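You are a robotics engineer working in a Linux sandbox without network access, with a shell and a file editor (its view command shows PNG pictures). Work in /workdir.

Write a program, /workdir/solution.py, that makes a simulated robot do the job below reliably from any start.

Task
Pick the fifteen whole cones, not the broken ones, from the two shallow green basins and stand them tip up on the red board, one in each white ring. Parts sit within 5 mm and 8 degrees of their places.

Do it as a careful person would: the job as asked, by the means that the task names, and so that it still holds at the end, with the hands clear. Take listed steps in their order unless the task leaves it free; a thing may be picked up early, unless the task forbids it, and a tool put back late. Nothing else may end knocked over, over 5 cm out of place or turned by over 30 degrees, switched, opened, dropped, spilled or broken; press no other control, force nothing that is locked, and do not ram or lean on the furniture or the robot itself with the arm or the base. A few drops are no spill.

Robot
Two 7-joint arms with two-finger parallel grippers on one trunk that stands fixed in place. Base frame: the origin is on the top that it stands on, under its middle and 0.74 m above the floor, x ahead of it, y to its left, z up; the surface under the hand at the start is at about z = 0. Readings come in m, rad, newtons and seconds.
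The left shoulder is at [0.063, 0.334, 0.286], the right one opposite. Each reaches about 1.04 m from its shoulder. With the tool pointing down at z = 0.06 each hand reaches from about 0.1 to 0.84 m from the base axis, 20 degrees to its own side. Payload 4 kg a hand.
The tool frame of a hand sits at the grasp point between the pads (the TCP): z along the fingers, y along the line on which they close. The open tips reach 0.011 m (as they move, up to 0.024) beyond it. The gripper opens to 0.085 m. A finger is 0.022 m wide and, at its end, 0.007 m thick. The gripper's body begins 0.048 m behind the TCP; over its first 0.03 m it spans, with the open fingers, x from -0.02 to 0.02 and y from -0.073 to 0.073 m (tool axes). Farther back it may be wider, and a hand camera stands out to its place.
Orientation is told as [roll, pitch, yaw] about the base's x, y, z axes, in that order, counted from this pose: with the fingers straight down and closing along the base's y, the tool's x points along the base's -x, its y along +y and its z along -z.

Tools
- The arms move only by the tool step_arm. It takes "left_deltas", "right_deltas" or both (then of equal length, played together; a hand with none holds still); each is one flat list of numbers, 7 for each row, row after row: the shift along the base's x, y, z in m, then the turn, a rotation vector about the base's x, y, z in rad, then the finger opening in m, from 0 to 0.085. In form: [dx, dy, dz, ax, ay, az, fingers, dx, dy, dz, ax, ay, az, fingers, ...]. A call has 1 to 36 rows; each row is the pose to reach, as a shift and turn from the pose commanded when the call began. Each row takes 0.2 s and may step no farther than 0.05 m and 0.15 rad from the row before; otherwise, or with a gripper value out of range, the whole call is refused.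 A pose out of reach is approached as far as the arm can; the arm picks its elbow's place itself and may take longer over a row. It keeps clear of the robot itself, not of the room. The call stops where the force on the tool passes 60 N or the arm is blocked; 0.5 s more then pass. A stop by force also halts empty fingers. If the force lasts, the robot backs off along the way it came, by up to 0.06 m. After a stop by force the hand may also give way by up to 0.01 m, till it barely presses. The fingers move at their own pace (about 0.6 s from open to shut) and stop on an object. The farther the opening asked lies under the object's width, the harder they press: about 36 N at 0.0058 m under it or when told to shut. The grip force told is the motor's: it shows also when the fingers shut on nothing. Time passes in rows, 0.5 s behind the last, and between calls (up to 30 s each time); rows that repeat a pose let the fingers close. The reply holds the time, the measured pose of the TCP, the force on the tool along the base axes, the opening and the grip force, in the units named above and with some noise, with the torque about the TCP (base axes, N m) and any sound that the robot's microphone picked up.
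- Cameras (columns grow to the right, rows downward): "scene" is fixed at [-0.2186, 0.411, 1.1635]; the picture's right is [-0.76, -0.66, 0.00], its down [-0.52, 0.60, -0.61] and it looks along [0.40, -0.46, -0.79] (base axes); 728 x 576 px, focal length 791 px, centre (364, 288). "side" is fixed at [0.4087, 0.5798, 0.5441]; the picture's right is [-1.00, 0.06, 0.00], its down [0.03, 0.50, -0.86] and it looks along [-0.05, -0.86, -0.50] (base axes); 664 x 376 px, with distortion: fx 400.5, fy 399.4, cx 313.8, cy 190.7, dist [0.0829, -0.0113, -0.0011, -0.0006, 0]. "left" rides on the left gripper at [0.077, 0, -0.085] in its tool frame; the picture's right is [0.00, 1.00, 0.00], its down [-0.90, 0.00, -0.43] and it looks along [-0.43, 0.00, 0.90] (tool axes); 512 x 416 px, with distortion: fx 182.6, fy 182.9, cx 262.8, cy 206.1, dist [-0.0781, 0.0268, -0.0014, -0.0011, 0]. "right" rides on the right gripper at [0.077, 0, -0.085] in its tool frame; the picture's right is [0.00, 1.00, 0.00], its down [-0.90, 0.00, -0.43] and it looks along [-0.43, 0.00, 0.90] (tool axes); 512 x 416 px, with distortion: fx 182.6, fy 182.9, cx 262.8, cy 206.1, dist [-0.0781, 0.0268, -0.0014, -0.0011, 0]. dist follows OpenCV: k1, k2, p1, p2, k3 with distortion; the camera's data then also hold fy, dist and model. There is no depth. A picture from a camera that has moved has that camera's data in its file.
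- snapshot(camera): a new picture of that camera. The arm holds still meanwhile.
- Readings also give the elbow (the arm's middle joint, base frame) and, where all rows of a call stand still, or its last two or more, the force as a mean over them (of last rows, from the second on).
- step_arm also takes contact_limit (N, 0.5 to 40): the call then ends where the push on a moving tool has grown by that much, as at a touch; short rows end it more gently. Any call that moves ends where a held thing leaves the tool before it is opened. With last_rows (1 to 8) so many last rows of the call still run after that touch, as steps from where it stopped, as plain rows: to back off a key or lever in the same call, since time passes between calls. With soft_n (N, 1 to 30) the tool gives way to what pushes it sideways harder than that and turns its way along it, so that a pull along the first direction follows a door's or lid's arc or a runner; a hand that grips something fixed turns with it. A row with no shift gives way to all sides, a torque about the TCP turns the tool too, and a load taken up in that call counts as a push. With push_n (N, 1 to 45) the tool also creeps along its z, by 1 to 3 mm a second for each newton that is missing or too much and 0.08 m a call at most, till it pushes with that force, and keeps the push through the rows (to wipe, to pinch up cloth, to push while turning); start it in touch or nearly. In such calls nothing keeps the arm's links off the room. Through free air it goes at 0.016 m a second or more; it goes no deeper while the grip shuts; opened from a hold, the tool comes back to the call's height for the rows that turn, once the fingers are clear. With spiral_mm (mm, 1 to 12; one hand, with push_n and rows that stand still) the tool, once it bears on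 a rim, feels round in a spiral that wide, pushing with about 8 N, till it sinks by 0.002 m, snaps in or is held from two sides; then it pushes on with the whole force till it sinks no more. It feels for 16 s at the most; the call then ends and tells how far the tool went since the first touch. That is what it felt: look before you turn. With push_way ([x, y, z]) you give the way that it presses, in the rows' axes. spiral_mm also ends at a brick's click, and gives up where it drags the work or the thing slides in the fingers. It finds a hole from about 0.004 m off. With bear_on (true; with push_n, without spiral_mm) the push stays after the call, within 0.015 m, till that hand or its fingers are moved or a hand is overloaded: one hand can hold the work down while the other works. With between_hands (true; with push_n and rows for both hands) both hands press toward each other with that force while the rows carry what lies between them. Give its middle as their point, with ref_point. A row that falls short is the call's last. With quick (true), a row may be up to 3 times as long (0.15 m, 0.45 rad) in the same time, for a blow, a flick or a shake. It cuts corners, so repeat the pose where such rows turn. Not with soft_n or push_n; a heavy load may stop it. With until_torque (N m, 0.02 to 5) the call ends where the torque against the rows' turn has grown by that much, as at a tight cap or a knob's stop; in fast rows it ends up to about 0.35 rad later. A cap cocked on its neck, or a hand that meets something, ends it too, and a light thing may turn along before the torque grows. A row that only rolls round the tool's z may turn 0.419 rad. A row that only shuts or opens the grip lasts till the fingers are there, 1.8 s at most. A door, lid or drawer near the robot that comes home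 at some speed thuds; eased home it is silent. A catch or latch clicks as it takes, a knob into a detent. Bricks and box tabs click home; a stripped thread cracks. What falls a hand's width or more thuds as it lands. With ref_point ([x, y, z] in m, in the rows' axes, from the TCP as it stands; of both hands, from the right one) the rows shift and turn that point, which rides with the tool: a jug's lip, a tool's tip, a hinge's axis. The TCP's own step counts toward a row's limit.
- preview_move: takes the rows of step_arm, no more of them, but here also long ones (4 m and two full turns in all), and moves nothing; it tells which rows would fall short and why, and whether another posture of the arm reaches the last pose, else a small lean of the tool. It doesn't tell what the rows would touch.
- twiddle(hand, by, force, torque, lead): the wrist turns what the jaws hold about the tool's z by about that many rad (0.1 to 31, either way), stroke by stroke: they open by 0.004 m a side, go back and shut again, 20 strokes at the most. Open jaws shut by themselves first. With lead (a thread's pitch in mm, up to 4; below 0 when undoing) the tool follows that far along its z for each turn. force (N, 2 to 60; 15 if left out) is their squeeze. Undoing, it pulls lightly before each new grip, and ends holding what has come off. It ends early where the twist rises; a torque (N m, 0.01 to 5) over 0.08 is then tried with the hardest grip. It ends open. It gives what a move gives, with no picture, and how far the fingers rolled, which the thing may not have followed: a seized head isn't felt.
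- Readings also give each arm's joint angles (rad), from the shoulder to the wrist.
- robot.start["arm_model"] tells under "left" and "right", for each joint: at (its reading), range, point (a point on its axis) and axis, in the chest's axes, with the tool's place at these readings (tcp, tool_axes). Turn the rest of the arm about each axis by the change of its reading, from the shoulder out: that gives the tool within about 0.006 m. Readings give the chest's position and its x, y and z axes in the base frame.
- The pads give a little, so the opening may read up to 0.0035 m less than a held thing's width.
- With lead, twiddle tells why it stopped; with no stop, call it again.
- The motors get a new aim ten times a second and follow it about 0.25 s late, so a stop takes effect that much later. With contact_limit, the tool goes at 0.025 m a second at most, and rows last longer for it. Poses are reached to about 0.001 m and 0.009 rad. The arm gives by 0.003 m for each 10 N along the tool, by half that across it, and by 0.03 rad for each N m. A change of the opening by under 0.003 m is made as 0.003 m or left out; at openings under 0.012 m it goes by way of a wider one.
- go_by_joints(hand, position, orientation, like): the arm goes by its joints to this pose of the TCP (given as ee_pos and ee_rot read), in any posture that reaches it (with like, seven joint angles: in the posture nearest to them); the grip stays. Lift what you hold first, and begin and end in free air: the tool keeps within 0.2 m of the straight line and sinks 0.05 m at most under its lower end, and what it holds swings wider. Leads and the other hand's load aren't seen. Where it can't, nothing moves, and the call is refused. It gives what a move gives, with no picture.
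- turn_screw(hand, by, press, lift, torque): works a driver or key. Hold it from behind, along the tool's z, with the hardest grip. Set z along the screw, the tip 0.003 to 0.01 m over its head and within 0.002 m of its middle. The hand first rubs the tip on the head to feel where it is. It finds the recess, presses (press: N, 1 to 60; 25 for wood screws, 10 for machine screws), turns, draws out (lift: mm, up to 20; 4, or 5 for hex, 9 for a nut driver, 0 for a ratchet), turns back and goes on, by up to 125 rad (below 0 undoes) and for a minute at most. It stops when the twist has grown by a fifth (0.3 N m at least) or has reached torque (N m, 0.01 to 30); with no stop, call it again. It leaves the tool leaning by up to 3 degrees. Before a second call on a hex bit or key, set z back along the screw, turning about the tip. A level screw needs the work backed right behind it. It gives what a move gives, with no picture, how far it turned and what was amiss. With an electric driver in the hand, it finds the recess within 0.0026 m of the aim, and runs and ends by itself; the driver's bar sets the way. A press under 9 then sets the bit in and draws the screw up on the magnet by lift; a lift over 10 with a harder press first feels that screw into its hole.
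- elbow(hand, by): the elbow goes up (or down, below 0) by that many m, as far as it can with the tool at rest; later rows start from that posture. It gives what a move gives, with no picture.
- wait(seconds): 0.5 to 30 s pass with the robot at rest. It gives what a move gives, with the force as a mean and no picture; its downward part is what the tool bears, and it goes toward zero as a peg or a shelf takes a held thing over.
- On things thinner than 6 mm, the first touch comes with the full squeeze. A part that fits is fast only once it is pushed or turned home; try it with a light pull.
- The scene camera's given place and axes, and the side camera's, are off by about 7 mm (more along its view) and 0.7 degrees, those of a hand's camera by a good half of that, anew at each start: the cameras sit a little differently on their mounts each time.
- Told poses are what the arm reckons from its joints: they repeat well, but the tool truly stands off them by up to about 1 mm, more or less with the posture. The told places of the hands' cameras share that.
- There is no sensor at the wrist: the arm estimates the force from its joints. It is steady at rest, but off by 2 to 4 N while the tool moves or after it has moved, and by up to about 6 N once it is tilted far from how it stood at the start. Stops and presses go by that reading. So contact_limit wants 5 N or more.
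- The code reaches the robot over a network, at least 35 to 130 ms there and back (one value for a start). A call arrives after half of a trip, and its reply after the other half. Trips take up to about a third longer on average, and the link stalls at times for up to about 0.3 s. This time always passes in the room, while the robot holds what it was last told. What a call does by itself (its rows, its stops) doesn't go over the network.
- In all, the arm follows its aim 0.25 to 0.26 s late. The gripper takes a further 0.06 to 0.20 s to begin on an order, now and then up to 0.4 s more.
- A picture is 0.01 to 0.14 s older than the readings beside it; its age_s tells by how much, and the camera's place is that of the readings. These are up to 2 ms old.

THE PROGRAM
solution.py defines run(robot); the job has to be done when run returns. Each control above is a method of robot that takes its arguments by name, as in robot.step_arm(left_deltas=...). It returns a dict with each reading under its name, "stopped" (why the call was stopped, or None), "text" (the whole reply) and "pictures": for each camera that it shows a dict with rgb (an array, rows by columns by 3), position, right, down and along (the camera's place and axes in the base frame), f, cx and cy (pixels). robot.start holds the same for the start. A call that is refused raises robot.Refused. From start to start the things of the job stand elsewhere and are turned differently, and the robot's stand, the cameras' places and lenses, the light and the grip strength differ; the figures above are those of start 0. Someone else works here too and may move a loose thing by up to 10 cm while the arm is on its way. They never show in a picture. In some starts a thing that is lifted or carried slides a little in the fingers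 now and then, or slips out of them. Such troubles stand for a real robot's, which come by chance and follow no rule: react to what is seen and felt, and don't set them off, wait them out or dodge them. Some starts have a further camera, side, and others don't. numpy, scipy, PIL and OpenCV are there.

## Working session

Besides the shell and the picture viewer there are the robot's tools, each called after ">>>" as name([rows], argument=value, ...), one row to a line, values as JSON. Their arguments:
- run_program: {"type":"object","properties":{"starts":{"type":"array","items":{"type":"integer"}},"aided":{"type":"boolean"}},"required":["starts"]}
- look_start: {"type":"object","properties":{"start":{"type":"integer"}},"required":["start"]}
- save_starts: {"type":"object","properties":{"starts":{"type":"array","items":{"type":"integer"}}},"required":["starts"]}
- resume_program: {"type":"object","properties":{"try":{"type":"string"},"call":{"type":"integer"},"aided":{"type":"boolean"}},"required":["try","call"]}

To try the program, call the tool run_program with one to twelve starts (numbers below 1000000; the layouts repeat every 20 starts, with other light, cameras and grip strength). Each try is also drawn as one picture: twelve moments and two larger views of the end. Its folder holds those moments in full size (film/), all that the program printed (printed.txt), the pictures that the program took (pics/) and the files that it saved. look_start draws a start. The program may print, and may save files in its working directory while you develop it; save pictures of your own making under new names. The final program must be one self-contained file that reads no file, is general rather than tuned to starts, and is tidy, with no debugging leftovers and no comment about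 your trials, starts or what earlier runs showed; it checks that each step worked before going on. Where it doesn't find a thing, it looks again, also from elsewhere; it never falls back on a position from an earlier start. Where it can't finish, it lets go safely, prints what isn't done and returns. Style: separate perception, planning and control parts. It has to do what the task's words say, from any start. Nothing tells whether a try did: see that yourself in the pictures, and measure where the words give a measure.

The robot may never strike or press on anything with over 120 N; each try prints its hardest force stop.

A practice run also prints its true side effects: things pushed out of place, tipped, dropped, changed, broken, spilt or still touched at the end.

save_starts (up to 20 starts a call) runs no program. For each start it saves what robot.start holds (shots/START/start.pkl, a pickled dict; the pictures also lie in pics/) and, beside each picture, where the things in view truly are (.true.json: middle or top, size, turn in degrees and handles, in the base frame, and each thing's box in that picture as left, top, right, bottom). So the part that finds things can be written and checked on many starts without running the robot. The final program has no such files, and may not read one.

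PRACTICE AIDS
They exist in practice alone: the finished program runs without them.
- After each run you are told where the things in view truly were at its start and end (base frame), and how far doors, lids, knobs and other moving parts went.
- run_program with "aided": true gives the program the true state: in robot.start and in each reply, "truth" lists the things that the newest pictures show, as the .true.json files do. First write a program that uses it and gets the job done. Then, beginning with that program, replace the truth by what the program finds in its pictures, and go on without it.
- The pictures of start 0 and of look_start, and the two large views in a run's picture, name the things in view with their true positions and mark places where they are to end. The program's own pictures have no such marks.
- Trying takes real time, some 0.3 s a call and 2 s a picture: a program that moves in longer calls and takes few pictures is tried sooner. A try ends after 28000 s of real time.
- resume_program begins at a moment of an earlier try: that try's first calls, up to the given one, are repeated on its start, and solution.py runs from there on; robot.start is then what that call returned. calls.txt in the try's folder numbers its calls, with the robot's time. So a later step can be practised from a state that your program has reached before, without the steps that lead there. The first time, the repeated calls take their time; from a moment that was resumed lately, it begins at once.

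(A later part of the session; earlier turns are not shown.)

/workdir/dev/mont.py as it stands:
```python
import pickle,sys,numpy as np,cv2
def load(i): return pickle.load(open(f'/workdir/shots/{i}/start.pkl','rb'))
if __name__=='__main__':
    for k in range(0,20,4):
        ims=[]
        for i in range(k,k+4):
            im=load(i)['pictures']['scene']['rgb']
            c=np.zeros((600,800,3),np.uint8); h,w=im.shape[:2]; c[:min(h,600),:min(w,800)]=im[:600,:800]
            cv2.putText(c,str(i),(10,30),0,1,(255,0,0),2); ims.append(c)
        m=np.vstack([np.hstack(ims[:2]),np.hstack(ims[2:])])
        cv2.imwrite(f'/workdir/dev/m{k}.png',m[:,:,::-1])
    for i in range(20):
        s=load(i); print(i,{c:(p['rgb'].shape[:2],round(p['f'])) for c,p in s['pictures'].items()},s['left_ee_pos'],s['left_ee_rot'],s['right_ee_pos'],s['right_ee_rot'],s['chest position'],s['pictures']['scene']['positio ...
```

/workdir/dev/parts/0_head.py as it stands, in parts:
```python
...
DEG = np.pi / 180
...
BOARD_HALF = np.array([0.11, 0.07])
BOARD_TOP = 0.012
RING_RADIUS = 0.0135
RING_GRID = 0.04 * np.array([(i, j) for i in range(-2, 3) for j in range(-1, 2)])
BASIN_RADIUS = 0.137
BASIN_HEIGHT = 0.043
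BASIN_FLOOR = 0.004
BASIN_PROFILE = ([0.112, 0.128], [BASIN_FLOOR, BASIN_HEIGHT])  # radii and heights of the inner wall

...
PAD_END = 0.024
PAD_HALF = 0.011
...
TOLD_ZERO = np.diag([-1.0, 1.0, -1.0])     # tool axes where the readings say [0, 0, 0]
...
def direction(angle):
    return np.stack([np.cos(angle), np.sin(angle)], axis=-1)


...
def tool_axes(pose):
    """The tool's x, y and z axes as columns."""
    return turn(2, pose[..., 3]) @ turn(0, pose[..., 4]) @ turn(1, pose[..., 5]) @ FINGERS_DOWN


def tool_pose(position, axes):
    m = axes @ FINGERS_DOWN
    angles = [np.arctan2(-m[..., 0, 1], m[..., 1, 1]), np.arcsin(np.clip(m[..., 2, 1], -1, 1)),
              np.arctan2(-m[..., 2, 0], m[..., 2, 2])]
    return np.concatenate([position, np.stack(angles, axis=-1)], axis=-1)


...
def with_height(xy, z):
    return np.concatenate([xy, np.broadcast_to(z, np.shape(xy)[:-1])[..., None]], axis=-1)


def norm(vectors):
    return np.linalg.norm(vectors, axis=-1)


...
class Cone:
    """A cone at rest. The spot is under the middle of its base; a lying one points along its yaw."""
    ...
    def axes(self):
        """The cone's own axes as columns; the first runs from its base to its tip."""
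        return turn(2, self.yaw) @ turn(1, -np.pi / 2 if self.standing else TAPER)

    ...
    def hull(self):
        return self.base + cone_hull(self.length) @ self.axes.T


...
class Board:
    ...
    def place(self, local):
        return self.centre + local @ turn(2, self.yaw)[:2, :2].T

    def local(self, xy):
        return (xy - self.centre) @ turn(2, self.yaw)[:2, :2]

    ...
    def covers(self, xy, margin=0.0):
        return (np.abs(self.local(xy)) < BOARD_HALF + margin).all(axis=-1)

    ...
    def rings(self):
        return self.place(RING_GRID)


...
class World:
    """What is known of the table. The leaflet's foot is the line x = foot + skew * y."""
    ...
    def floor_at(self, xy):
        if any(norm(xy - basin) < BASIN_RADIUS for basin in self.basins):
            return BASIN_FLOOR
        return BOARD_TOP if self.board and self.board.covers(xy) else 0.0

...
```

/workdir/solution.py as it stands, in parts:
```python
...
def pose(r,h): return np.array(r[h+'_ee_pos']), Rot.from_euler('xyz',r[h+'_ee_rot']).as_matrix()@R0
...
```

View /workdir/start0/pics/000_scene.png

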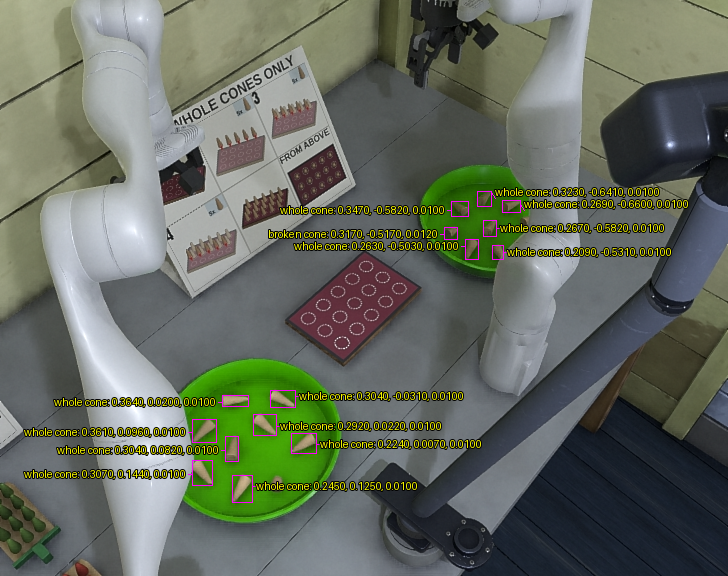

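```bash
cd /workdir; cat dev/sheet.py; cat dev/top.py; python3 -c "
import pickle
L=pickle.load(open('runs/005_start0/log.pkl','rb'))
print([(i,l[0],l[1]) for i,l in enumerate(L)])
print({k:v for k,v in L[0][2].items() if k!='rgb'})
print(L[0][4][:3])
"; cat shots/0/pics/000_scene.true.json | head -c 3000; python3 dev/sheet.py 005_start0 0,1,38,43 || true
```

```text
import pickle,numpy as np,cv2,sys
L=pickle.load(open(sys.argv[1]+'/log.pkl','rb'))
idx=[int(x) for x in sys.argv[2].split(',')]
ims=[]
for i in idx:
    c,tag,p=L[i][:3]; im=np.zeros((416,512,3),np.uint8); a=p['rgb'][:416,:512]; im[:a.shape[0],:a.shape[1]]=a
    cv2.putText(im,f'{i} {tag}',(5,20),0,.6,(255,255,0),2); ims.append(im)
while len(ims)%3: ims.append(0*ims[0])
cv2.imwrite('/workdir/dev/sheet.png',np.vstack([np.hstack(ims[i:i+3]) for i in range(0,len(ims),3)])[:,:,::-1])
print([(i,l[1]) for i,l in enumerate(L)])
import pickle,numpy as np,cv2,json,glob
from mont import load
def proj(p,X):
    C=np.array([p['right'],p['down'],p['along']]); Y=(X.reshape(-1,3)-p['position'])@C.T
    K=np.array([[p['f'],0,p['cx']],[0,p.get('fy',p['f']),p['cy']],[0,0,1]])
    Y[:,2]=np.maximum(Y[:,2],1e-3)
    return cv2.projectPoints(Y,np.zeros(3),np.zeros(3),K,np.array(p.get('dist',np.zeros(5)),float))[0].reshape(X.shape[:-1]+(2,)).astype(np.float32)
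ims=[]
for i in range(20):
    s=load(i); p=s['pictures']['scene']
    st=0.003
    x,y=np.meshgrid(np.arange(0.85,-0.1,-st),np.arange(0.6,-1.0,-st),indexing='ij')
    uv=proj(p,np.dstack([x,y,0*x+0.012])); im=cv2.remap(p['rgb'],uv[...,0],uv[...,1],1)
    f=im.astype(float)+1
    red=((f[...,0]>1.4*f[...,1])&(f[...,2]>f[...,1]*1.0)&(x>0.1)&(x<.55)).astype(np.uint8)
    red=cv2.morphologyEx(red,cv2.MORPH_CLOSE,np.ones((3,3)))
    n,l,stt,c=cv2.connectedComponentsWithStats(red); k=1+np.argmax(stt[1:,4])
    r=cv2.minAreaRect(np.column_stack([x[l==k],y[l==k]]).astype(np.float32))
    th=json.load(open(f'/workdir/shots/{i}/pics/000_scene.true.json'))['things']
    th={tuple(t['centre']):t for ff in glob.glob(f'/workdir/shots/{i}/pics/*.true.json') for t in json.load(open(ff))['things']}.values()
    P=np.array([t['centre'][:2] for t in th if t['name']=='whole cone'])
    L=P[P[:,1]>r[0][1]]; R=P[P[:,1]<r[0][1]]
    dm=np.linalg.norm(P[:,None]-P[None],axis=2)+np.eye(len(P))
    print(i,'board',np.round(r[0],3),np.round(r[1],3),round(r[2]),'L',len(L),L.mean(0).round(3),'R',R.mean(0).round(3),'rmin',np.linalg.norm(P-[.06,-.33],axis=1).min().round(3),'rmax',np.linalg.norm(P-[.06,-.33],axis=1).max().round(3),'dmin',dm.min().round(3),[(t['name'],t['centre'],t['yaw']) for t in th if 'whole' not in t['name'] and 'broken' not in t['name']])
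    for b in ((.06,.33),(.06,-.33),(0,0)): cv2.circle(im,(int((0.6-b[1])/st),int((.85-b[0])/st)),15,(255,0,0),1)
    cv2.putText(im,str(i),(5,20),0,.7,(255,0,0),2); ims.append(im)
cv2.imwrite('/workdir/dev/top.png',np.vstack([np.hstack([ims[j] for j in r]) for r in ((0,1,2),(3,8,12),(13,16,19))])[:,:,::-1])
[(0, 'right', 'board'), (1, 'right', 'basin'), (2, 'right', 'pregrasp'), (3, 'right', 'around'), (4, 'right', 'closed'), (5, 'right', 'lifted'), (6, 'right', 'over'), (7, 'side', 'over'), (8, 'right', 'near'), (9, 'right', 'down'), (10, 'right', 'open'), (11, 'right', 'up'), (12, 'right', 'pregrasp'), (13, 'right', 'around'), (14, 'right', 'closed'), (15, 'right', 'lifted'), (16, 'right', 'over'), (17, 'side', 'over'), (18, 'right', 'near'), (19, 'right', 'down'), (20, 'right', 'open'), (21, 'right', 'up'), (22, 'right', 'pregrasp'), (23, 'right', 'around'), (24, 'right', 'closed'), (25, 'right', 'lifted'), (26, 'right', 'over'), (27, 'side', 'over'), (28, 'right', 'near'), (29, 'right', 'down'), (30, 'right', 'open'), (31, 'right', 'up'), (32, 'right', 'pre2'), (33, 'right', 'closed2'), (34, 'right', 'lift2'), (35, 'right', 'over2'), (36, 'right', 'down2'), (37, 'right', 'up2'), (38, 'right', 'pre2'), (39, 'right', 'closed2'), (40, 'right', 'lift2'), (41, 'right', 'over2'), (42, 'right', 'down2'), (43, 'right', 'up2'), (44, 'right', 'board')]
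{'position': array([ 0.3233, -0.2582,  0.2839]), 'right': array([-9.0e-04,  1.0e+00, -1.7e-03]), 'down': array([0.9035, 0.0016, 0.4284]), 'along': array([ 0.4284, -0.0012, -0.9035]), 'f': 182.6, 'cx': 262.8, 'cy': 206.1, 'fy': 182.9, 'dist': array([-0.0781,  0.0268, -0.0014, -0.0011,  0.    ]), 'model': 'radial', 'age_s': 0.013}
[{'name': 'whole cone', 'centre': [0.245, 0.125, 0.01], 'size': [0.019, 0.019, 0.042], 'yaw': -76.0, 'tilt': 99, 'foot_top_z': [-0.003, 0.023]}, {'name': 'whole cone', 'centre': [0.224, 0.007, 0.01], 'size': [0.019, 0.019, 0.042], 'yaw': -106.0, 'tilt': 99, 'foot_top_z': [-0.003, 0.023]}, {'name': 'whole cone', 'centre': [0.292, 0.022, 0.01], 'size': [0.019, 0.019, 0.042], 'yaw': 0.0, 'tilt': 99, 'foot_top_z': [-0.003, 0.023]}]
{"time_s": 0.0, "things": [{"name": "whole cone", "centre": [0.245, 0.125, 0.01], "size": [0.019, 0.019, 0.042], "yaw": -76.0, "tilt": 99, "foot_top_z": [-0.003, 0.023], "box": [232, 475, 252, 502]}, {"name": "whole cone", "centre": [0.224, 0.007, 0.01], "size": [0.019, 0.019, 0.042], "yaw": -106.0, "tilt": 99, "foot_top_z": [-0.003, 0.023], "box": [291, 433, 316, 453]}, {"name": "whole cone", "centre": [0.292, 0.022, 0.01], "size": [0.019, 0.019, 0.042], "yaw": 0.0, "tilt": 99, "foot_top_z": [-0.003, 0.023], "box": [253, 414, 276, 435]}, {"name": "whole cone", "centre": [0.304, -0.031, 0.01], "size": [0.019, 0.019, 0.042], "yaw": 14.0, "tilt": 99, "foot_top_z": [-0.003, 0.023], "box": [270, 390, 295, 407]}, {"name": "whole cone", "centre": [0.304, 0.082, 0.01], "size": [0.019, 0.019, 0.042], "yaw": 129.0, "tilt": 99, "foot_top_z": [-0.003, 0.023], "box": [225, 436, 238, 461]}, {"name": "whole cone", "centre": [0.307, 0.144, 0.01], "size": [0.019, 0.019, 0.042], "yaw": -8.0, "tilt": 99, "foot_top_z": [-0.003, 0.023], "box":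 [192, 460, 212, 485]}, {"name": "whole cone", "centre": [0.361, 0.096, 0.01], "size": [0.019, 0.019, 0.042], "yaw": -90.0, "tilt": 99, "foot_top_z": [-0.003, 0.023], "box": [192, 419, 216, 442]}, {"name": "whole cone", "centre": [0.364, 0.02, 0.01], "size": [0.019, 0.019, 0.042], "yaw": 50.0, "tilt": 99, "foot_top_z": [-0.003, 0.023], "box": [222, 395, 248, 406]}, {"name": "whole cone", "centre": [0.209, -0.531, 0.01], "size": [0.019, 0.019, 0.042], "yaw": -24.0, "tilt": 99, "foot_top_z": [-0.003, 0.023], "box": [492, 245, 503, 259]}, {"name": "whole cone", "centre": [0.192, -0.585, 0.01], "size": [0.019, 0.019, 0.042], "yaw": -176.0, "tilt": 99, "foot_top_z": [-0.003, 0.023]}, {"name": "whole cone", "centre": [0.269, -0.66, 0.01], "size": [0.019, 0.019, 0.042], "yaw": 75.0, "tilt": 99, "foot_top_z": [-0.003, 0.023], "box": [502, 200, 520, 212]}, {"name": "whole cone", "centre": [0.267, -0.582, 0.01], "size": [0.019, 0.019, 0.042], "yaw": 100.0, "tilt": 99, "foot_top_z": [-0.003, 0.023], "box": [483, 220, 496, 236]}, {"name": "whole cone", "centre": [0.347, -0.582, 0.01], "size": [0.019, 0.019, 0.042], "yaw": 166.0, "tilt": 99, "foot_top_z": [-0.003, 0.023], "box": [451, 201, 468, 216]}, {"name": "whole cone", "centre": [0.263, -0.503, 0.01], "size": [0.019, 0.019, 0.042], "yaw": -72.0, "tilt": 99, "foot_top_z": [-0.003, 0.023], "box": [465, 239, 478, 259]}, {"name": "whole cone", "centre": [0.323, -0.641, 0.01], "size": [0.019, 0.019, 0.042], "yaw": 98.0, "tilt": 99, "foot_top_z": [-0.003, 0.023], "box": [477, 191, 491, 206]}, {"name": "broken cone", "centre": [0.317, -0.517, 0.012], "size": [0.019, 0.019, 0.024], "yaw": 87.0, "tilt": 99, "foot_top_z": [0.0, 0.023], "box": [444, 227, 457, 239]}]}Traceback (most recent call last):
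  File "/workdir/dev/sheet.py", line 2, in <module>
    L=pickle.load(open(sys.argv[1]+'/log.pkl','rb'))
                  ~~~~^^^^^^^^^^^^^^^^^^^^^^^^^^^^^
FileNotFoundError: [Errno 2] No such file or directory: '005_start0/log.pkl'
```

```bash
cd /workdir; python3 dev/sheet.py runs/005_start0 0,1,38,43,39,16 >/dev/null
```

```text
(no output)
```

View /workdir/dev/sheet.png

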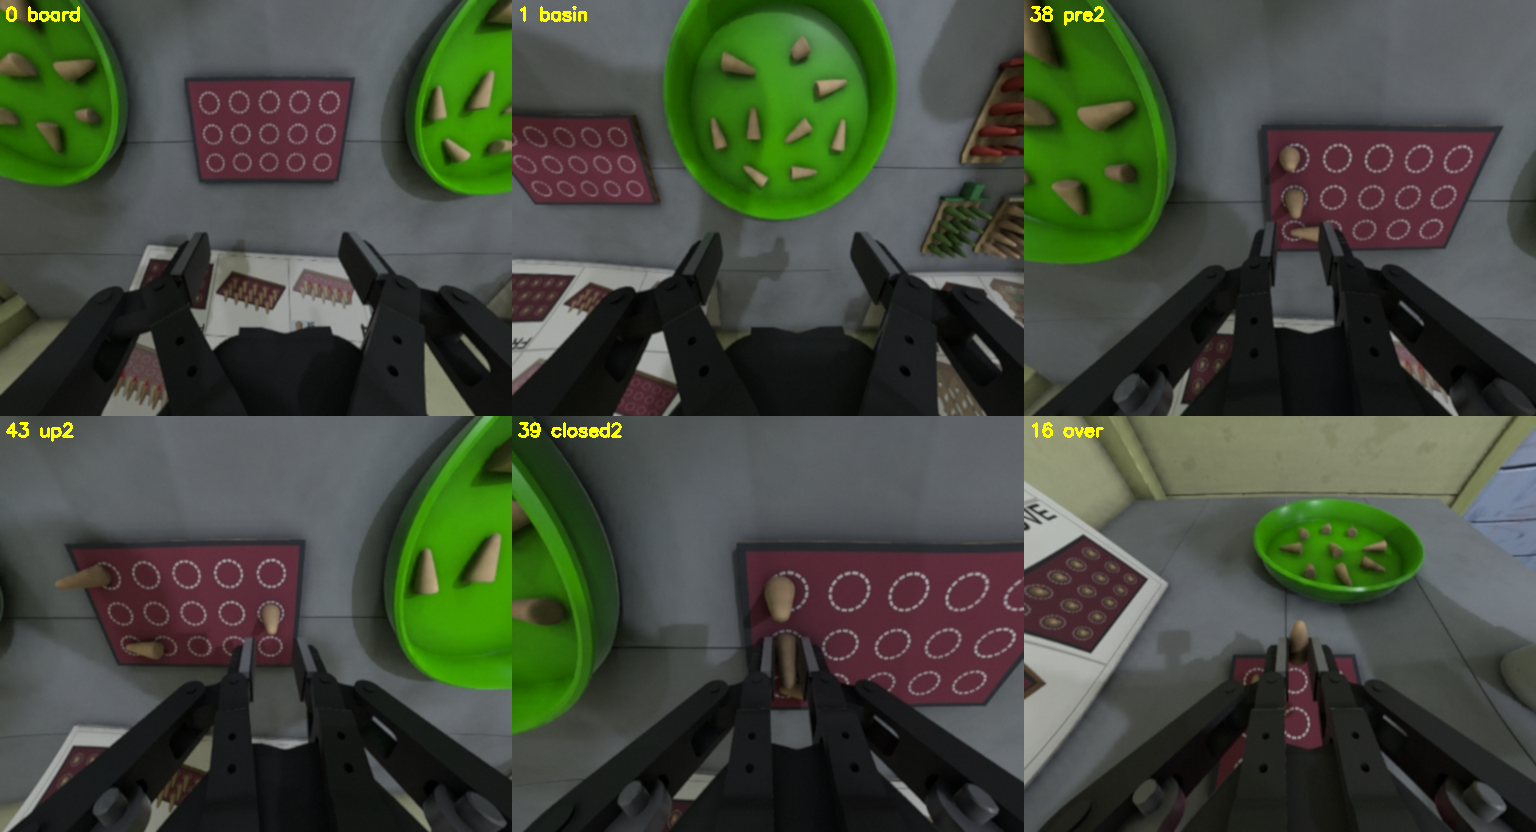

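```bash
cd /workdir/dev; cat > meas.py <<'EOF'
import pickle,numpy as np,cv2
L=pickle.load(open('../runs/005_start0/log.pkl','rb'))
def proj(p,X):
    C=np.array([p['right'],p['down'],p['along']]); Y=(X.reshape(-1,3)-p['position'])@C.T
    K=np.array([[p['f'],0,p['cx']],[0,p.get('fy',p['f']),p['cy']],[0,0,1]])
    Y[:,2]=np.maximum(Y[:,2],1e-3)
    return cv2.projectPoints(Y,np.zeros(3),np.zeros(3),K,np.array(p.get('dist',np.zeros(5)),float))[0].reshape(X.shape[:-1]+(2,)).astype(np.float32)
def top(p,c,h,z,st):
    x,y=np.meshgrid(c[0]-np.arange(-h,h,st),c[1]-np.arange(-h,h,st),indexing='ij')
    uv=proj(p,np.dstack([x,y,0*x+z])); return cv2.remap(p['rgb'],uv[...,0],uv[...,1],cv2.INTER_CUBIC)
a=top(L[1][2],(.295,.06),.15,.004,.0004); b=top(L[43][2],(.34,-.24),.15,.012,.0004)
cv2.imwrite('sheet.png',np.clip(np.hstack([a,b])[:,:,::-1]*1.4,0,255).astype(np.uint8))
for i in (0,1,2,3,5,6,11,16,32,38,39,43,44):
    im=L[i][2]['rgb'][:220].reshape(-1,3).astype(float); s=im.sum(1)+1
    m=(np.ptp(im,axis=1)/s<.06)&(s>120)
    print(i,m.mean().round(2),np.median(im[m],0))
EOF
python3 meas.py; python3 - <<'EOF'
import json,glob,numpy as np
for i in range(20):
    th=[t for f in glob.glob(f'/workdir/shots/{i}/pics/*.true.json') for t in json.load(open(f))['things']]
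    print(i,set((t['name'],t['centre'][2],tuple(t['size'])) for t in th))
EOF
```

```text
0 0.5 [89. 94. 96.]
1 0.44 [88. 93. 94.]
2 0.32 [104. 109. 111.]
3 0.01 [192. 218. 206.]
5 0.35 [ 97. 102. 104.]
6 0.41 [ 96. 101. 102.]
11 0.4 [91. 96. 98.]
16 0.38 [ 96. 102. 103.]
32 0.46 [87. 92. 95.]
38 0.56 [89. 94. 97.]
39 0.61 [87. 92. 95.]
43 0.6 [ 92.  98. 100.]
44 0.5 [92. 97. 99.]
0 {('broken cone', 0.012, (0.019, 0.019, 0.024)), ('whole cone', 0.01, (0.019, 0.019, 0.042))}
1 {('whole cone', 0.01, (0.019, 0.019, 0.042)), ('shallow basin', 0.021, (0.274, 0.274, 0.043))}
2 {('broken cone', 0.012, (0.019, 0.019, 0.024)), ('whole cone', 0.01, (0.019, 0.019, 0.042))}
3 {('broken cone', 0.012, (0.019, 0.019, 0.024)), ('whole cone', 0.01, (0.019, 0.019, 0.042))}
4 {('whole cone', 0.01, (0.019, 0.019, 0.042)), ('broken cone', 0.012, (0.019, 0.019, 0.026))}
5 {('broken cone', 0.012, (0.019, 0.019, 0.024)), ('whole cone', 0.01, (0.019, 0.019, 0.042))}
6 {('whole cone', 0.01, (0.019, 0.019, 0.042)), ('broken cone', 0.012, (0.019, 0.019, 0.026))}
7 {('broken cone', 0.012, (0.019, 0.019, 0.024)), ('whole cone', 0.01, (0.019, 0.019, 0.042))}
8 {('whole cone', 0.01, (0.019, 0.019, 0.042)), ('broken cone', 0.012, (0.019, 0.019, 0.026))}
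9 {('whole cone', 0.01, (0.019, 0.019, 0.042)), ('shallow basin', 0.021, (0.274, 0.274, 0.043))}
10 {('broken cone', 0.012, (0.019, 0.019, 0.024)), ('whole cone', 0.01, (0.019, 0.019, 0.042))}
11 {('broken cone', 0.012, (0.019, 0.019, 0.024)), ('whole cone', 0.01, (0.019, 0.019, 0.042))}
12 {('broken cone', 0.012, (0.019, 0.019, 0.024)), ('whole cone', 0.01, (0.019, 0.019, 0.042))}
13 {('cone leaflet', 0.133, (0.42, 0.193, 0.265)), ('whole cone', 0.01, (0.019, 0.019, 0.042))}
14 {('whole cone', 0.01, (0.019, 0.019, 0.042)), ('shallow basin', 0.021, (0.274, 0.274, 0.043))}
15 {('whole cone', 0.01, (0.019, 0.019, 0.042)), ('broken cone', 0.012, (0.019, 0.019, 0.026))}
16 {('whole cone', 0.01, (0.019, 0.019, 0.042)), ('broken cone', 0.012, (0.019, 0.019, 0.026))}
17 {('broken cone', 0.012, (0.019, 0.019, 0.024)), ('whole cone', 0.01, (0.019, 0.019, 0.042))}
18 {('whole cone', 0.01, (0.019, 0.019, 0.042)), ('shallow basin', 0.021, (0.274, 0.274, 0.043))}
19 {('cone leaflet', 0.133, (0.42, 0.193, 0.265)), ('whole cone', 0.01, (0.019, 0.019, 0.042))}
```

View /workdir/dev/sheet.png

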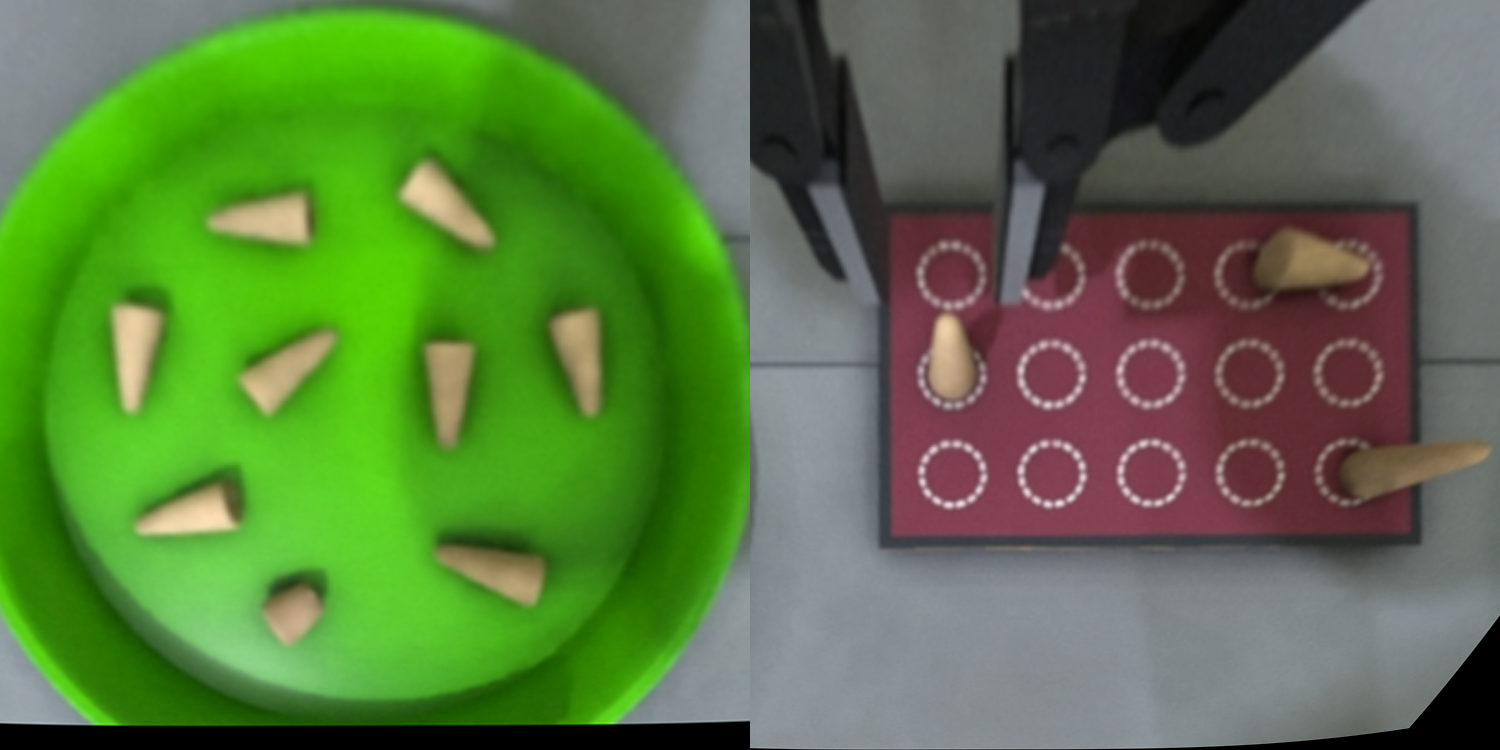

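```bash
cd /workdir/dev; sed -i 's/^RING_RADIUS = 0.0135/RING_RADIUS = 0.0127/; s/^BASIN_PROFILE = (\[0.112, 0.128\]/BASIN_PROFILE = ([0.119, 0.130]/' parts/0_head.py
cat > parts/1_see.py <<'EOF'

# =============================================================================================
# Perception: the board, the basins, the leaflet and the cones in the hand cameras' pictures
# =============================================================================================

EDGE_BLUR = 2.5  # px
CONE_HUE = np.array([0.06, 0.085])


class View:
    """One picture of a hand camera, with the colour cast and the error of the mount taken out."""

    def __init__(self, picture, pose, opening, mount, grey):
        self.told_axes = np.array([picture[key] for key in ("right", "down", "along")])
        self.told_position = np.array(picture["position"])
        self.focal = np.array([picture["f"], picture.get("fy", picture["f"])])
        self.centre = np.array([picture["cx"], picture["cy"]])
        self.dist = np.array(picture.get("dist", np.zeros(5)))
        self.remount(mount)
        self.open = self.clear_of_fingers(picture["rgb"].shape[:2], pose, opening)
        self.raw = cv2.GaussianBlur(picture["rgb"].astype(np.float32), (0, 0), 0.6)
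        self.grey = np.median(self.raw[self.open], axis=0) if grey is None else grey
        self.rgb = self.raw / np.maximum(self.grey, 1).astype(np.float32)
        self.light = self.rgb.mean(axis=2)
        self.hue = -np.diff(self.rgb, axis=2) / (3 * self.light[..., None] + 0.1)
        warm, yellow = np.moveaxis(self.hue, 2, 0)
        self.green = (warm < -0.1) & (yellow > 0.08)
        self.red = (warm > 0.12) & (yellow < 0.015)
        self.tan = (warm > 0.02) & (warm < 0.14) & (yellow > 0.045) & (self.light > 0.3) & self.open

    def remount(self, mount):
        self.axes = Rotation.from_rotvec(mount[:3]).as_matrix() @ self.told_axes
        self.position = self.told_position + mount[3:] @ self.told_axes

    def clear_of_fingers(self, shape, pose, opening):
        """Mask of what lies ahead of the fingertips or between the pads."""
        half = opening / 2 - 0.001
        corners = np.array([(PAD_HALF, -half, PAD_END), (PAD_HALF, half, PAD_END),
                            (-PAD_HALF, half, 0), (-PAD_HALF, -half, 0)])
        gap = self.project(pose[:3] + corners @ tool_axes(pose).T).round().astype(np.int32)
        gap[:2, 1] -= 8
        mask = np.zeros(shape, np.uint8)
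        mask[:gap[:2, 1].min() + 1] = 1
        return cv2.fillConvexPoly(mask, gap, 1) > 0

    def distorted(self, flat):
        k1, k2, p1, p2, k3 = self.dist
        x, y = flat[..., 0], flat[..., 1]
        r2 = np.minimum(x * x + y * y, 3.5)
        skew = np.stack([2 * p1 * x * y + p2 * (r2 + 2 * x * x), p1 * (r2 + 2 * y * y) + 2 * p2 * x * y], -1)
        return flat * (1 + r2 * (k1 + r2 * (k2 + r2 * k3)))[..., None] + skew

    def project(self, points):
        seen = (points - self.position) @ self.axes.T
        flat = np.clip(seen[..., :2] / np.maximum(seen[..., 2:], 1e-3), -4, 4)
        return self.distorted(flat) * self.focal + self.centre

    def on_plane(self, pixels, z):
        """Where the rays through these pixels meet the level plane at height z."""
        wanted = flat = (pixels - self.centre) / self.focal
        for _ in range(6):
            flat = flat + wanted - self.distorted(flat)
        rays = with_height(flat, 1.0) @ self.axes
        return self.position[:2] + rays[..., :2] * (z - self.position[2]) / np.minimum(rays[..., 2:], -1e-3)

    def sample(self, image, points):
        """The image's values at points of the room; zero where they are out of the picture."""
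        pixels = self.project(points).astype(np.float32).reshape(len(points), -1, 2)
        values = cv2.remap(image.astype(np.float32), pixels, None, cv2.INTER_LINEAR)
        return values.reshape(points.shape[:-1] + image.shape[2:])

    def shows(self, points):
        return self.sample(self.open, points) > 0.9

    def tan_share(self):
        """How much of each pixel has the cones' colour rather than that of its surroundings."""
        near = grown(self.tan, 3)
        plain = (~near & self.open).astype(np.float32)[..., None]
        around = cv2.GaussianBlur(np.dstack([self.hue * plain, plain]), (0, 0), 3)
        ground = around[..., :2] / (around[..., 2:] + 1e-9)
        contrast = CONE_HUE - ground
        share = ((self.hue - ground) * contrast).sum(axis=2) / ((contrast ** 2).sum(axis=2) + 1e-4)
        return np.clip(np.where(self.tan, np.maximum(share, 0.8), share), 0, 1) * near


def grown(mask, by):
    disc = cv2.getStructuringElement(cv2.MORPH_ELLIPSE, (2 * by + 1,) * 2)
    return cv2.dilate(mask.astype(np.uint8), disc) > 0


def pixels_of(mask):
    return np.argwhere(mask)[:, ::-1].astype(float)


def grid(low, high, step):
    return np.stack(np.meshgrid(*(np.arange(a, b, step) for a, b in zip(low, high)), indexing="ij"), -1)


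def ring_marks(view, board):
    """The pixels of the white dashes on and near the board, and how bright they are."""
    ridge = cv2.morphologyEx(view.rgb[..., 1], cv2.MORPH_TOPHAT, np.ones((7, 7), np.uint8))
    contrast = ridge / (view.rgb[..., 1] - ridge + 0.1)
    marks = (contrast > 0.35) & grown(view.red, 2) & ~grown(view.tan, 4) & view.open
    pixels = pixels_of(marks)
    inside = board.covers(view.on_plane(pixels, BOARD_TOP), -0.008)
    return pixels[inside], np.minimum(contrast[marks][inside], 1.0)


def ring_misses(view, pixels, board):
    offsets = board.local(view.on_plane(pixels, BOARD_TOP))[:, None] - RING_GRID
    return norm(offsets).min(axis=1, initial=np.inf) - RING_RADIUS


def fit_board(views, board, mount=None):
    """The board's pose by its rings. Given a mount, the camera's mount is fitted and returned too."""
    def misses(values):
        if mount is not None:
            for view in views:
                view.remount(values[3:])
        trial = Board(values[:2], values[2])
        parts = [weights * ring_misses(view, pixels, trial) for view, (pixels, weights) in zip(views, marks)]
        return 1000 * np.concatenate(parts + [values[3:] / 4, (values[:3] - first) / 20])

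    first = np.r_[board.centre, board.yaw]
    values = np.r_[first, [] if mount is None else mount]
    for tolerance in (3.0, 1.0):
        marks = [ring_marks(view, Board(values[:2], values[2])) for view in views]
        values = least_squares(misses, values, loss="soft_l1", f_scale=tolerance, x_scale=0.01).x
    misses(values)
    return Board(values[:2], values[2]), values[3:]


def board_agrees(view, board):
    """Whether the rings and the red of the board are where this pose of it puts them."""
    pixels, _ = ring_marks(view, board)
    if len(pixels) < 40 or np.mean(np.abs(ring_misses(view, pixels, board)) < 0.003) < 0.75:
        return False
    xy = board.place(grid(-BOARD_HALF - 0.03, BOARD_HALF + 0.03, 0.003))
    points = with_height(xy, BOARD_TOP)
    red = view.sample(grown(view.red, 2), points) > 0.5
    bare = view.shows(points) & (view.sample(grown(view.tan, 4), points) < 0.5)
    astray = (red & ~board.covers(xy, 0.005)) | (~red & board.covers(xy, -0.012))
    return np.sum(astray & bare) < 0.05 * np.sum(red & bare)


def find_board(view):
    """The red board that this picture shows whole, or None."""
    xy = grid(view.position[:2] - 0.6, view.position[:2] + 0.6, 0.003)
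    red = view.sample(grown(view.red, 1) & view.open, with_height(xy, BOARD_TOP)) > 0.5
    count, labels, stats, _ = cv2.connectedComponentsWithStats(red.astype(np.uint8))
    for label in [i for i in range(1, count) if stats[i, cv2.CC_STAT_AREA] > 1000]:
        centre, sides, angle = cv2.minAreaRect(xy[labels == label].astype(np.float32))
        if np.abs(np.sort(sides)[::-1] - 2 * BOARD_HALF).max() < 0.03:
            board, _ = fit_board([view], Board(np.array(centre), (angle + 90 * (sides[1] > sides[0])) * DEG))
            if board_agrees(view, board):
                return board
    return None


def table_grey(view, board):
    xy = grid(board.centre - 0.16, board.centre + 0.16, 0.005)
    points = with_height(xy[board.covers(xy, 0.05) & ~board.covers(xy, 0.015)], 0.0)
    bare = view.shows(points) & (view.sample(view.green | view.red, points) < 0.1)
    return np.median(view.sample(view.raw, points)[bare], axis=0)


def find_basins(view):
    """The centres of the green basins of which this picture shows a good part of the rim."""
    green = cv2.morphologyEx((view.green & view.open).astype(np.uint8), cv2.MORPH_OPEN, np.ones((3, 3)))
    inner = cv2.erode(view.open.astype(np.uint8), np.ones((7, 7)), borderValue=0) > 0
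    basins = []
    for contour in cv2.findContours(green, cv2.RETR_EXTERNAL, cv2.CHAIN_APPROX_NONE)[0]:
        pixels = contour[inner[contour[:, 0, 1], contour[:, 0, 0]], 0]
        if len(pixels) < 80:
            continue
        rim = view.on_plane(pixels.astype(float), BASIN_HEIGHT)
        middle = view.on_plane(contour[:, 0].mean(axis=0), BASIN_HEIGHT)
        trials = grid(middle - 0.14, middle + 0.14, 0.007).reshape(-1, 2)
        votes = (np.abs(norm(rim[::3] - trials[:, None]) - BASIN_RADIUS) < 0.005).sum(axis=1)
        fit = least_squares(lambda centre: norm(rim - centre) - BASIN_RADIUS, trials[votes.argmax()],
                            loss="cauchy", f_scale=0.002)
        arc = (rim - fit.x)[np.abs(fit.fun) < 0.004]
        if len(np.unique(np.floor(np.arctan2(*arc.T) / (10 * DEG)))) >= 13:
            basins.append(fit.x)
    return basins


def find_leaflet(views, board):
    """The x of the leaflet's foot behind the board: the first step from table to white paper."""
    start = board.corners()[:, 0].max() + 0.02
    xy = grid((start, board.centre[1] - 0.1), (start + 0.3, board.centre[1] + 0.1), 0.002)
    points = with_height(xy, 0.0)
    feet = []
    for view in views:
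        light, seen = view.sample(view.light, points), view.shows(points)
        steps = (light[5:] > 1.25 * light[:-5]) & seen[5:] & seen[:-5]
        steps &= light[5:] > 1.25 * np.median(light[:10], axis=0)
        if steps.any(axis=0).sum() > 30:
            feet.append(np.percentile(xy[3 + steps.argmax(axis=0)[steps.any(axis=0)], 0, 0], 20))
    return min(feet, default=None)


class Silhouettes:
    """Explains the cone-coloured parts of one or more pictures by the outlines of cones."""

    def __init__(self, views, world):
        self.views, self.world = views, world
        self.tan = [view.tan_share() for view in views]
        self.cones = []

    @staticmethod
    def cover(view, cone, pixels):
        points = view.project(cone.hull())
        outline = points[cv2.convexHull(points.astype(np.float32), returnPoints=False)[:, 0]]
        edges = np.roll(outline, -1, axis=0) - outline
        normals = edges[:, ::-1] * [1, -1] / (norm(edges)[:, None] + 1e-9)
        outside = (pixels @ normals.T - (outline * normals).sum(axis=1)).max(axis=1)
        return np.clip(0.5 - outside / EDGE_BLUR, 0, 1)

    def patches(self, cones):
        """For each picture: the pixels around these cones, their colour, and what others explain."""
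        points = np.vstack([cone.hull() for cone in cones])
        for view, tan in zip(self.views, self.tan):
            near = np.zeros(tan.shape, np.uint8)
            cv2.fillConvexPoly(near, cv2.convexHull(view.project(points).round().astype(np.int32)), 1)
            pixels = pixels_of(grown(near, 6) & view.open)
            for basin in self.world.basins:
                if norm(cones[0].spot - basin) < BASIN_RADIUS:
                    pixels = pixels[norm(view.on_plane(pixels, BASIN_HEIGHT) - basin) < BASIN_PROFILE[0][1]]
            taken = np.zeros(len(pixels))
            for other in self.cones:
                if norm(other.spot - cones[0].spot) < 0.12:
                    taken = np.maximum(taken, self.cover(view, other, pixels))
            yield view, pixels, tan[tuple(pixels.astype(int).T[::-1])], taken

    def misfit(self, cone, patches):
        return np.concatenate([np.maximum(self.cover(view, cone, pixels), taken) - tan
                               for view, pixels, tan, taken in patches])

    def gain(self, cone, patches):
        """How much better the pictures are explained with the cone, in pixels."""
        return sum(np.sum((taken - tan) ** 2) for _, _, tan, taken in patches) - np.sum(self.misfit(cone, patches) ** 2)

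    def refined(self, cone, patches):
        def moved(change):
            yaw = cone.yaw + change[2] * 0.05 * (not cone.standing)
            swing = (direction(cone.yaw) - direction(yaw)) * cone.length / 3
            return replace(cone, spot=cone.spot + change[:2] / 1000 + swing, yaw=yaw)

        fit = least_squares(lambda values: np.r_[self.misfit(moved(values - 10), patches), 0.05 * (values - 10)],
                            np.full(3, 10.0), diff_step=0.01, xtol=2e-3, max_nfev=15)
        return moved(fit.x - 10)

    def convincing(self, cone):
        """Whether most of the cone is in the pictures, and has the cones' colour there."""
        patches = list(self.patches([cone]))
        own = [self.cover(view, cone, pixels) * (1 - taken) for view, pixels, _, taken in patches]
        areas = [cv2.contourArea(cv2.convexHull(view.project(cone.hull()).astype(np.float32))) for view in self.views]
        seen = max(part.sum() / (area + 1) for part, area in zip(own, areas))
        return seen > 0.6 and self.gain(cone, patches) > 0.45 * sum(np.sum(part ** 2) for part in own)

    def guesses(self, view, pixel):
        """Cones of each kind, lying in all directions or standing, whose thick end is at this pixel."""
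        floor = self.world.floor_at(view.on_plane(pixel, 0.014))
        xy = view.on_plane(pixel, floor + 0.008)
        lying = [[Cone(xy - 0.009 * direction(yaw), floor, False, yaw, whole) for yaw in np.arange(12) * 30 * DEG]
                 for whole in (True, False)]
        return lying + [[Cone(view.on_plane(pixel, floor + z), floor, True) for z in (0.0, 0.008, 0.016)]]

    def best_of(self, kinds):
        patches = list(self.patches([cone for kind in kinds for cone in kind]))
        starts = [cone for kind in kinds for cone in sorted(kind, key=lambda c: -self.gain(c, patches))[:2]]
        return max((self.refined(cone, patches) for cone in starts), key=lambda cone: self.gain(cone, patches))

    def confirm(self, expected):
        """Refits the expected cones. Returns for each what was found in its place, or None."""
        found = {}
        self.cones = list(expected)
        for cone in expected:
            self.cones.remove(cone)
            fitted = self.refined(cone, list(self.patches([cone])))
            found[cone] = fitted if self.convincing(fitted) else None
            self.cones.append(found[cone] or cone)
        self.cones = [cone for cone in found.values() if cone]
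        return found

    def discover(self, wanted):
        """Finds cones for the blobs that are still unexplained, where wanted(xy) holds."""
        known = len(self.cones)
        for view, tan in zip(self.views, self.tan):
            blobs = (tan > 0.5) & view.open
            everywhere = pixels_of(blobs)
            blobs[blobs] = wanted(view.on_plane(everywhere, 0.014))
            unexplained = blobs.astype(np.uint8)
            for cone in self.cones:
                self.wipe(unexplained, view, cone)
            while True:
                _, thickness, _, pixel = cv2.minMaxLoc(cv2.distanceTransform(unexplained, cv2.DIST_L2, 5))
                pixel = np.array(pixel, float)
                depth = (with_height(view.on_plane(pixel, 0.014), 0.014) - view.position) @ view.axes[2]
                if thickness < 2.5:
                    break
                if thickness * depth / view.focal[0] > 0.0045:
                    cone = self.best_of(self.guesses(view, pixel))
                    if self.convincing(cone):
                        self.cones.append(cone)
                        self.wipe(unexplained, view, cone)
                cv2.circle(unexplained, tuple(int(v) for v in pixel), int(thickness) + 1, 0, -1)
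        return self.cones[known:]

    @staticmethod
    def wipe(mask, view, cone):
        cv2.fillConvexPoly(mask, cv2.convexHull(view.project(cone.hull()).round().astype(np.int32)), 0)
EOF
cat > lib.py <<'EOF'
import glob,sys
src=''.join(open(f).read() for f in sorted(glob.glob('/workdir/dev/parts/[0-8]*.py')))
open('/tmp/sol_dev.py','w').write(src)
sys.path.insert(0,'/tmp')
from sol_dev import *
def rpose(r,h): return tool_pose(np.array(r[h+'_ee_pos']),Rotation.from_euler('xyz',r[h+'_ee_rot']).as_matrix()@TOLD_ZERO)
def draw(view,cones=(),board=None,basins=(),k=2,gain=1.0):
    im=cv2.resize(np.clip(view.raw*gain,0,255).astype(np.uint8),None,fx=k,fy=k,interpolation=cv2.INTER_CUBIC)
    P=lambda X:((view.project(X)+.5)*k*16-8).round().astype(np.int32)
    for c in cones:
        cv2.polylines(im,[cv2.convexHull(P(c.hull()))],True,(0,255,255) if c.standing else (255,255,0) if c.whole else (255,0,0),1,cv2.LINE_AA,4)
    circ=direction(np.arange(60)*6*DEG)
    if board:
        for r in board.rings: cv2.polylines(im,[P(with_height(r+RING_RADIUS*circ,BOARD_TOP))],True,(0,128,255),1,cv2.LINE_AA,4)
    for b in basins: cv2.polylines(im,[P(with_height(b+BASIN_RADIUS*circ,BASIN_HEIGHT))],True,(255,0,255),1,cv2.LINE_AA,4)
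    return im
def sheet(ims,n=2,name='/workdir/dev/sheet.png'):
    ims=list(ims); H=max(i.shape[0] for i in ims); W=max(i.shape[1] for i in ims)
    ims=[np.pad(i,((0,H-i.shape[0]),(0,W-i.shape[1]),(0,0))) for i in ims]
    while len(ims)%n: ims.append(0*ims[0])
    cv2.imwrite(name,np.vstack([np.hstack(ims[i:i+n]) for i in range(0,len(ims),n)])[:,:,::-1])
EOF
cat > t_see.py <<'EOF'
from lib import *
import pickle,time
L=pickle.load(open('../runs/005_start0/log.pkl','rb'))
def V(i,mount=np.zeros(6),grey=None): return View(L[i][2],rpose(L[i][3],'right'),L[i][3]['right_grip_width'],mount,grey)
t=time.time(); v=V(0); b=find_board(v); print(b,v.grey,time.time()-t); g=table_grey(v,b); print(g)
vs=[V(i,grey=g) for i in (0,1,6,11,38,43,44)]
t=time.time(); b,m=fit_board(vs,b,np.zeros(6)); print(b,m*1000,time.time()-t)
for v in vs: print(board_agrees(v,b),fit_board([v],b)[0],find_basins(v),find_leaflet([v],b))
w=World(b,find_basins(vs[0])[:1]+find_basins(vs[1]))
ims=[]
for i in (1,2,12,22,38,43,44,0):
    v=V(i,m,g); t=time.time(); S=Silhouettes([v],w); cs=S.discover(lambda xy:(xy[...,0]<.46)&(xy[...,1]<.2)); print(i,time.time()-t)
    for c in cs:
        T=min(L[i][4],key=lambda t:norm(t['centre']-c.middle)); print('   ',c.whole,c.standing,T['name'],T['tilt'],((c.middle-T['centre'])*1000).round(1),round(c.yaw/DEG))
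    ims.append(draw(v,cs,b,w.basins)[:520])
sheet(ims)
EOF
python3 t_see.py
```

```text
Board(centre=array([ 0.34006656, -0.25018185]), yaw=np.float64(1.576956824771434)) [80.83104  93.032745 63.69616 ] 0.1732161045074463
[ 92.20892   97.25316  100.090126]
Board(centre=array([ 0.3448004 , -0.25773661]), yaw=np.float64(1.5709521510676496)) [ 4.45621565  8.40928294 -2.71217239 -5.65174909  3.29069227  1.02152203] 1.8012726306915283
True Board(centre=array([ 0.34477986, -0.25774886]), yaw=np.float64(1.5710687733956301)) [array([ 0.27292893, -0.56703049])] 0.562817542195049
True Board(centre=array([ 0.34471125, -0.25766825]), yaw=np.float64(1.5702184338429277)) [array([0.2886161 , 0.05841614])] None
False Board(centre=array([ 0.34471218, -0.25764667]), yaw=np.float64(1.57094867916476)) [array([ 0.26882563, -0.5785057 ])] None
True Board(centre=array([ 0.34480432, -0.25779538]), yaw=np.float64(1.570950169493037)) [array([ 0.2683537 , -0.58056004])] None
True Board(centre=array([ 0.3447989 , -0.25752907]), yaw=np.float64(1.57168773645575)) [] None
True Board(centre=array([ 0.34483999, -0.25780261]), yaw=np.float64(1.5710722824869312)) [] None
True Board(centre=array([ 0.34483902, -0.25792505]), yaw=np.float64(1.5709619261452494)) [array([0.28676214, 0.04670964]), array([ 0.27254073, -0.56694916])] 0.568817542195049
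1 1.6457276344299316
    True False whole cone 99 [0.3 2.9 0.1] 74
    True True whole cone 99 [-37.3 -40.4  15. ] 0
    True False whole cone 99 [-0.4  4.3  0.1] 104
    True False whole cone 99 [-0.9  2.9  0.1] 172
    True False whole cone 99 [0.2 2.3 0.1] 309
    True False whole cone 99 [-0.9  1.9  0.1] 180
    True False whole cone 99 [-1.   2.3  0.1] 194
    True False whole cone 99 [-0.6  3.3  0.1] 89
    True False whole cone 99 [-0.4  2.2  0.1] 232
    True False whole cone 99 [  -4.1 -118.7   -3.9] -5
    True False whole cone 99 [  40.6 -118.6   -3.9] -6
    True False whole cone 99 [  86.8 -118.6   -3.9] -4
2 2.328186273574829
    False False whole cone 99 [-1.8  1.3  1.4] 181
    True False whole cone 99 [-2.1  1.9  0.1] 233
    True False whole cone 99 [0.1 0.8 0.1] 309
    False False whole cone 99 [-50.1 -32.4   1.4] 147
    False False whole cone 99 [-0.7  3.5  1.4] 88
    True False whole cone 99 [-5.1  2.9  0.1] 173
12 1.8585095405578613
    True False whole cone 99 [-1.5  3.4  0.1] 195
    True False whole cone 99 [-0.3  3.   0.1] 183
    True False whole cone 99 [-0.   2.1  0.1] 308
    True False whole cone 99 [-1.4  2.1  0.1] 232
    True False whole cone 99 [-0.   5.4  0.1] 177
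22 2.337979793548584
    False False whole cone 99 [-1.6  0.2  0.4] 179
    True False whole cone 99 [ 1.  -0.4 -0.9] 310
    False False whole cone 99 [0.7 0.5 0.4] 177
    False False broken cone 99 [-13.6   9.   -0.6] 150
38 2.316755533218384
    False False whole cone 99 [-1.1  9.3  1.4] 282
    True False whole cone 99 [-1.2  2.6  0.1] 108
    True False whole cone 99 [0.9 0.9 0.1] 344
    False False whole cone 0 [  5.8   2.8 -13.6] 8
    True True whole cone 0 [0.3 2.5 0. ] 0
    False False broken cone 99 [-0.7 -1.6 -0.6] 272
    False False whole cone 99 [-1.6 -2.4  1.4] 276
43 0.7539200782775879
    True False whole cone 99 [-0.6  4.6 -0.9] 183
    True True whole cone 0 [0.1 1.3 0. ] 0
    True False whole cone 99 [-0.7  4.8 -0.9] 198
    False False whole cone 0 [  5.6   2.5 -13.6] 4
44 2.1098499298095703
    True False whole cone 99 [0.3 0.9 0.1] 282
    True False whole cone 99 [-1.3  2.6  0.1] 108
    True False whole cone 99 [-1.6  3.2 -0.9] 183
    True False whole cone 99 [0.1 1.7 0.1] 344
    True False whole cone 99 [-1.   3.8 -0.9] 198
    True True whole cone 0 [-0.2  2.3  0. ] 0
    True True whole cone 0 [-0.4  1.5  0. ] 0
    False False whole cone 99 [ 53.2 -15.4   1.4] 272
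    True False whole cone 99 [-0.7  1.   0.1] 271
0 2.127556085586548
    False False whole cone 99 [ 6.5 -0.8  1.4] 157
    True False whole cone 99 [-0.   0.6  0.1] 280
    True False whole cone 99 [-1.3  2.6  0.1] 108
    True False whole cone 99 [-1.9  2.8  0.1] 183
    True False whole cone 99 [-0.2  1.7  0.1] -16
    True False whole cone 99 [-1.2  3.9  0.1] 198
    False False whole cone 99 [ 53.1 -14.2   1.4] 269
    True False whole cone 99 [-1.6  3.6  0.1] 234
```

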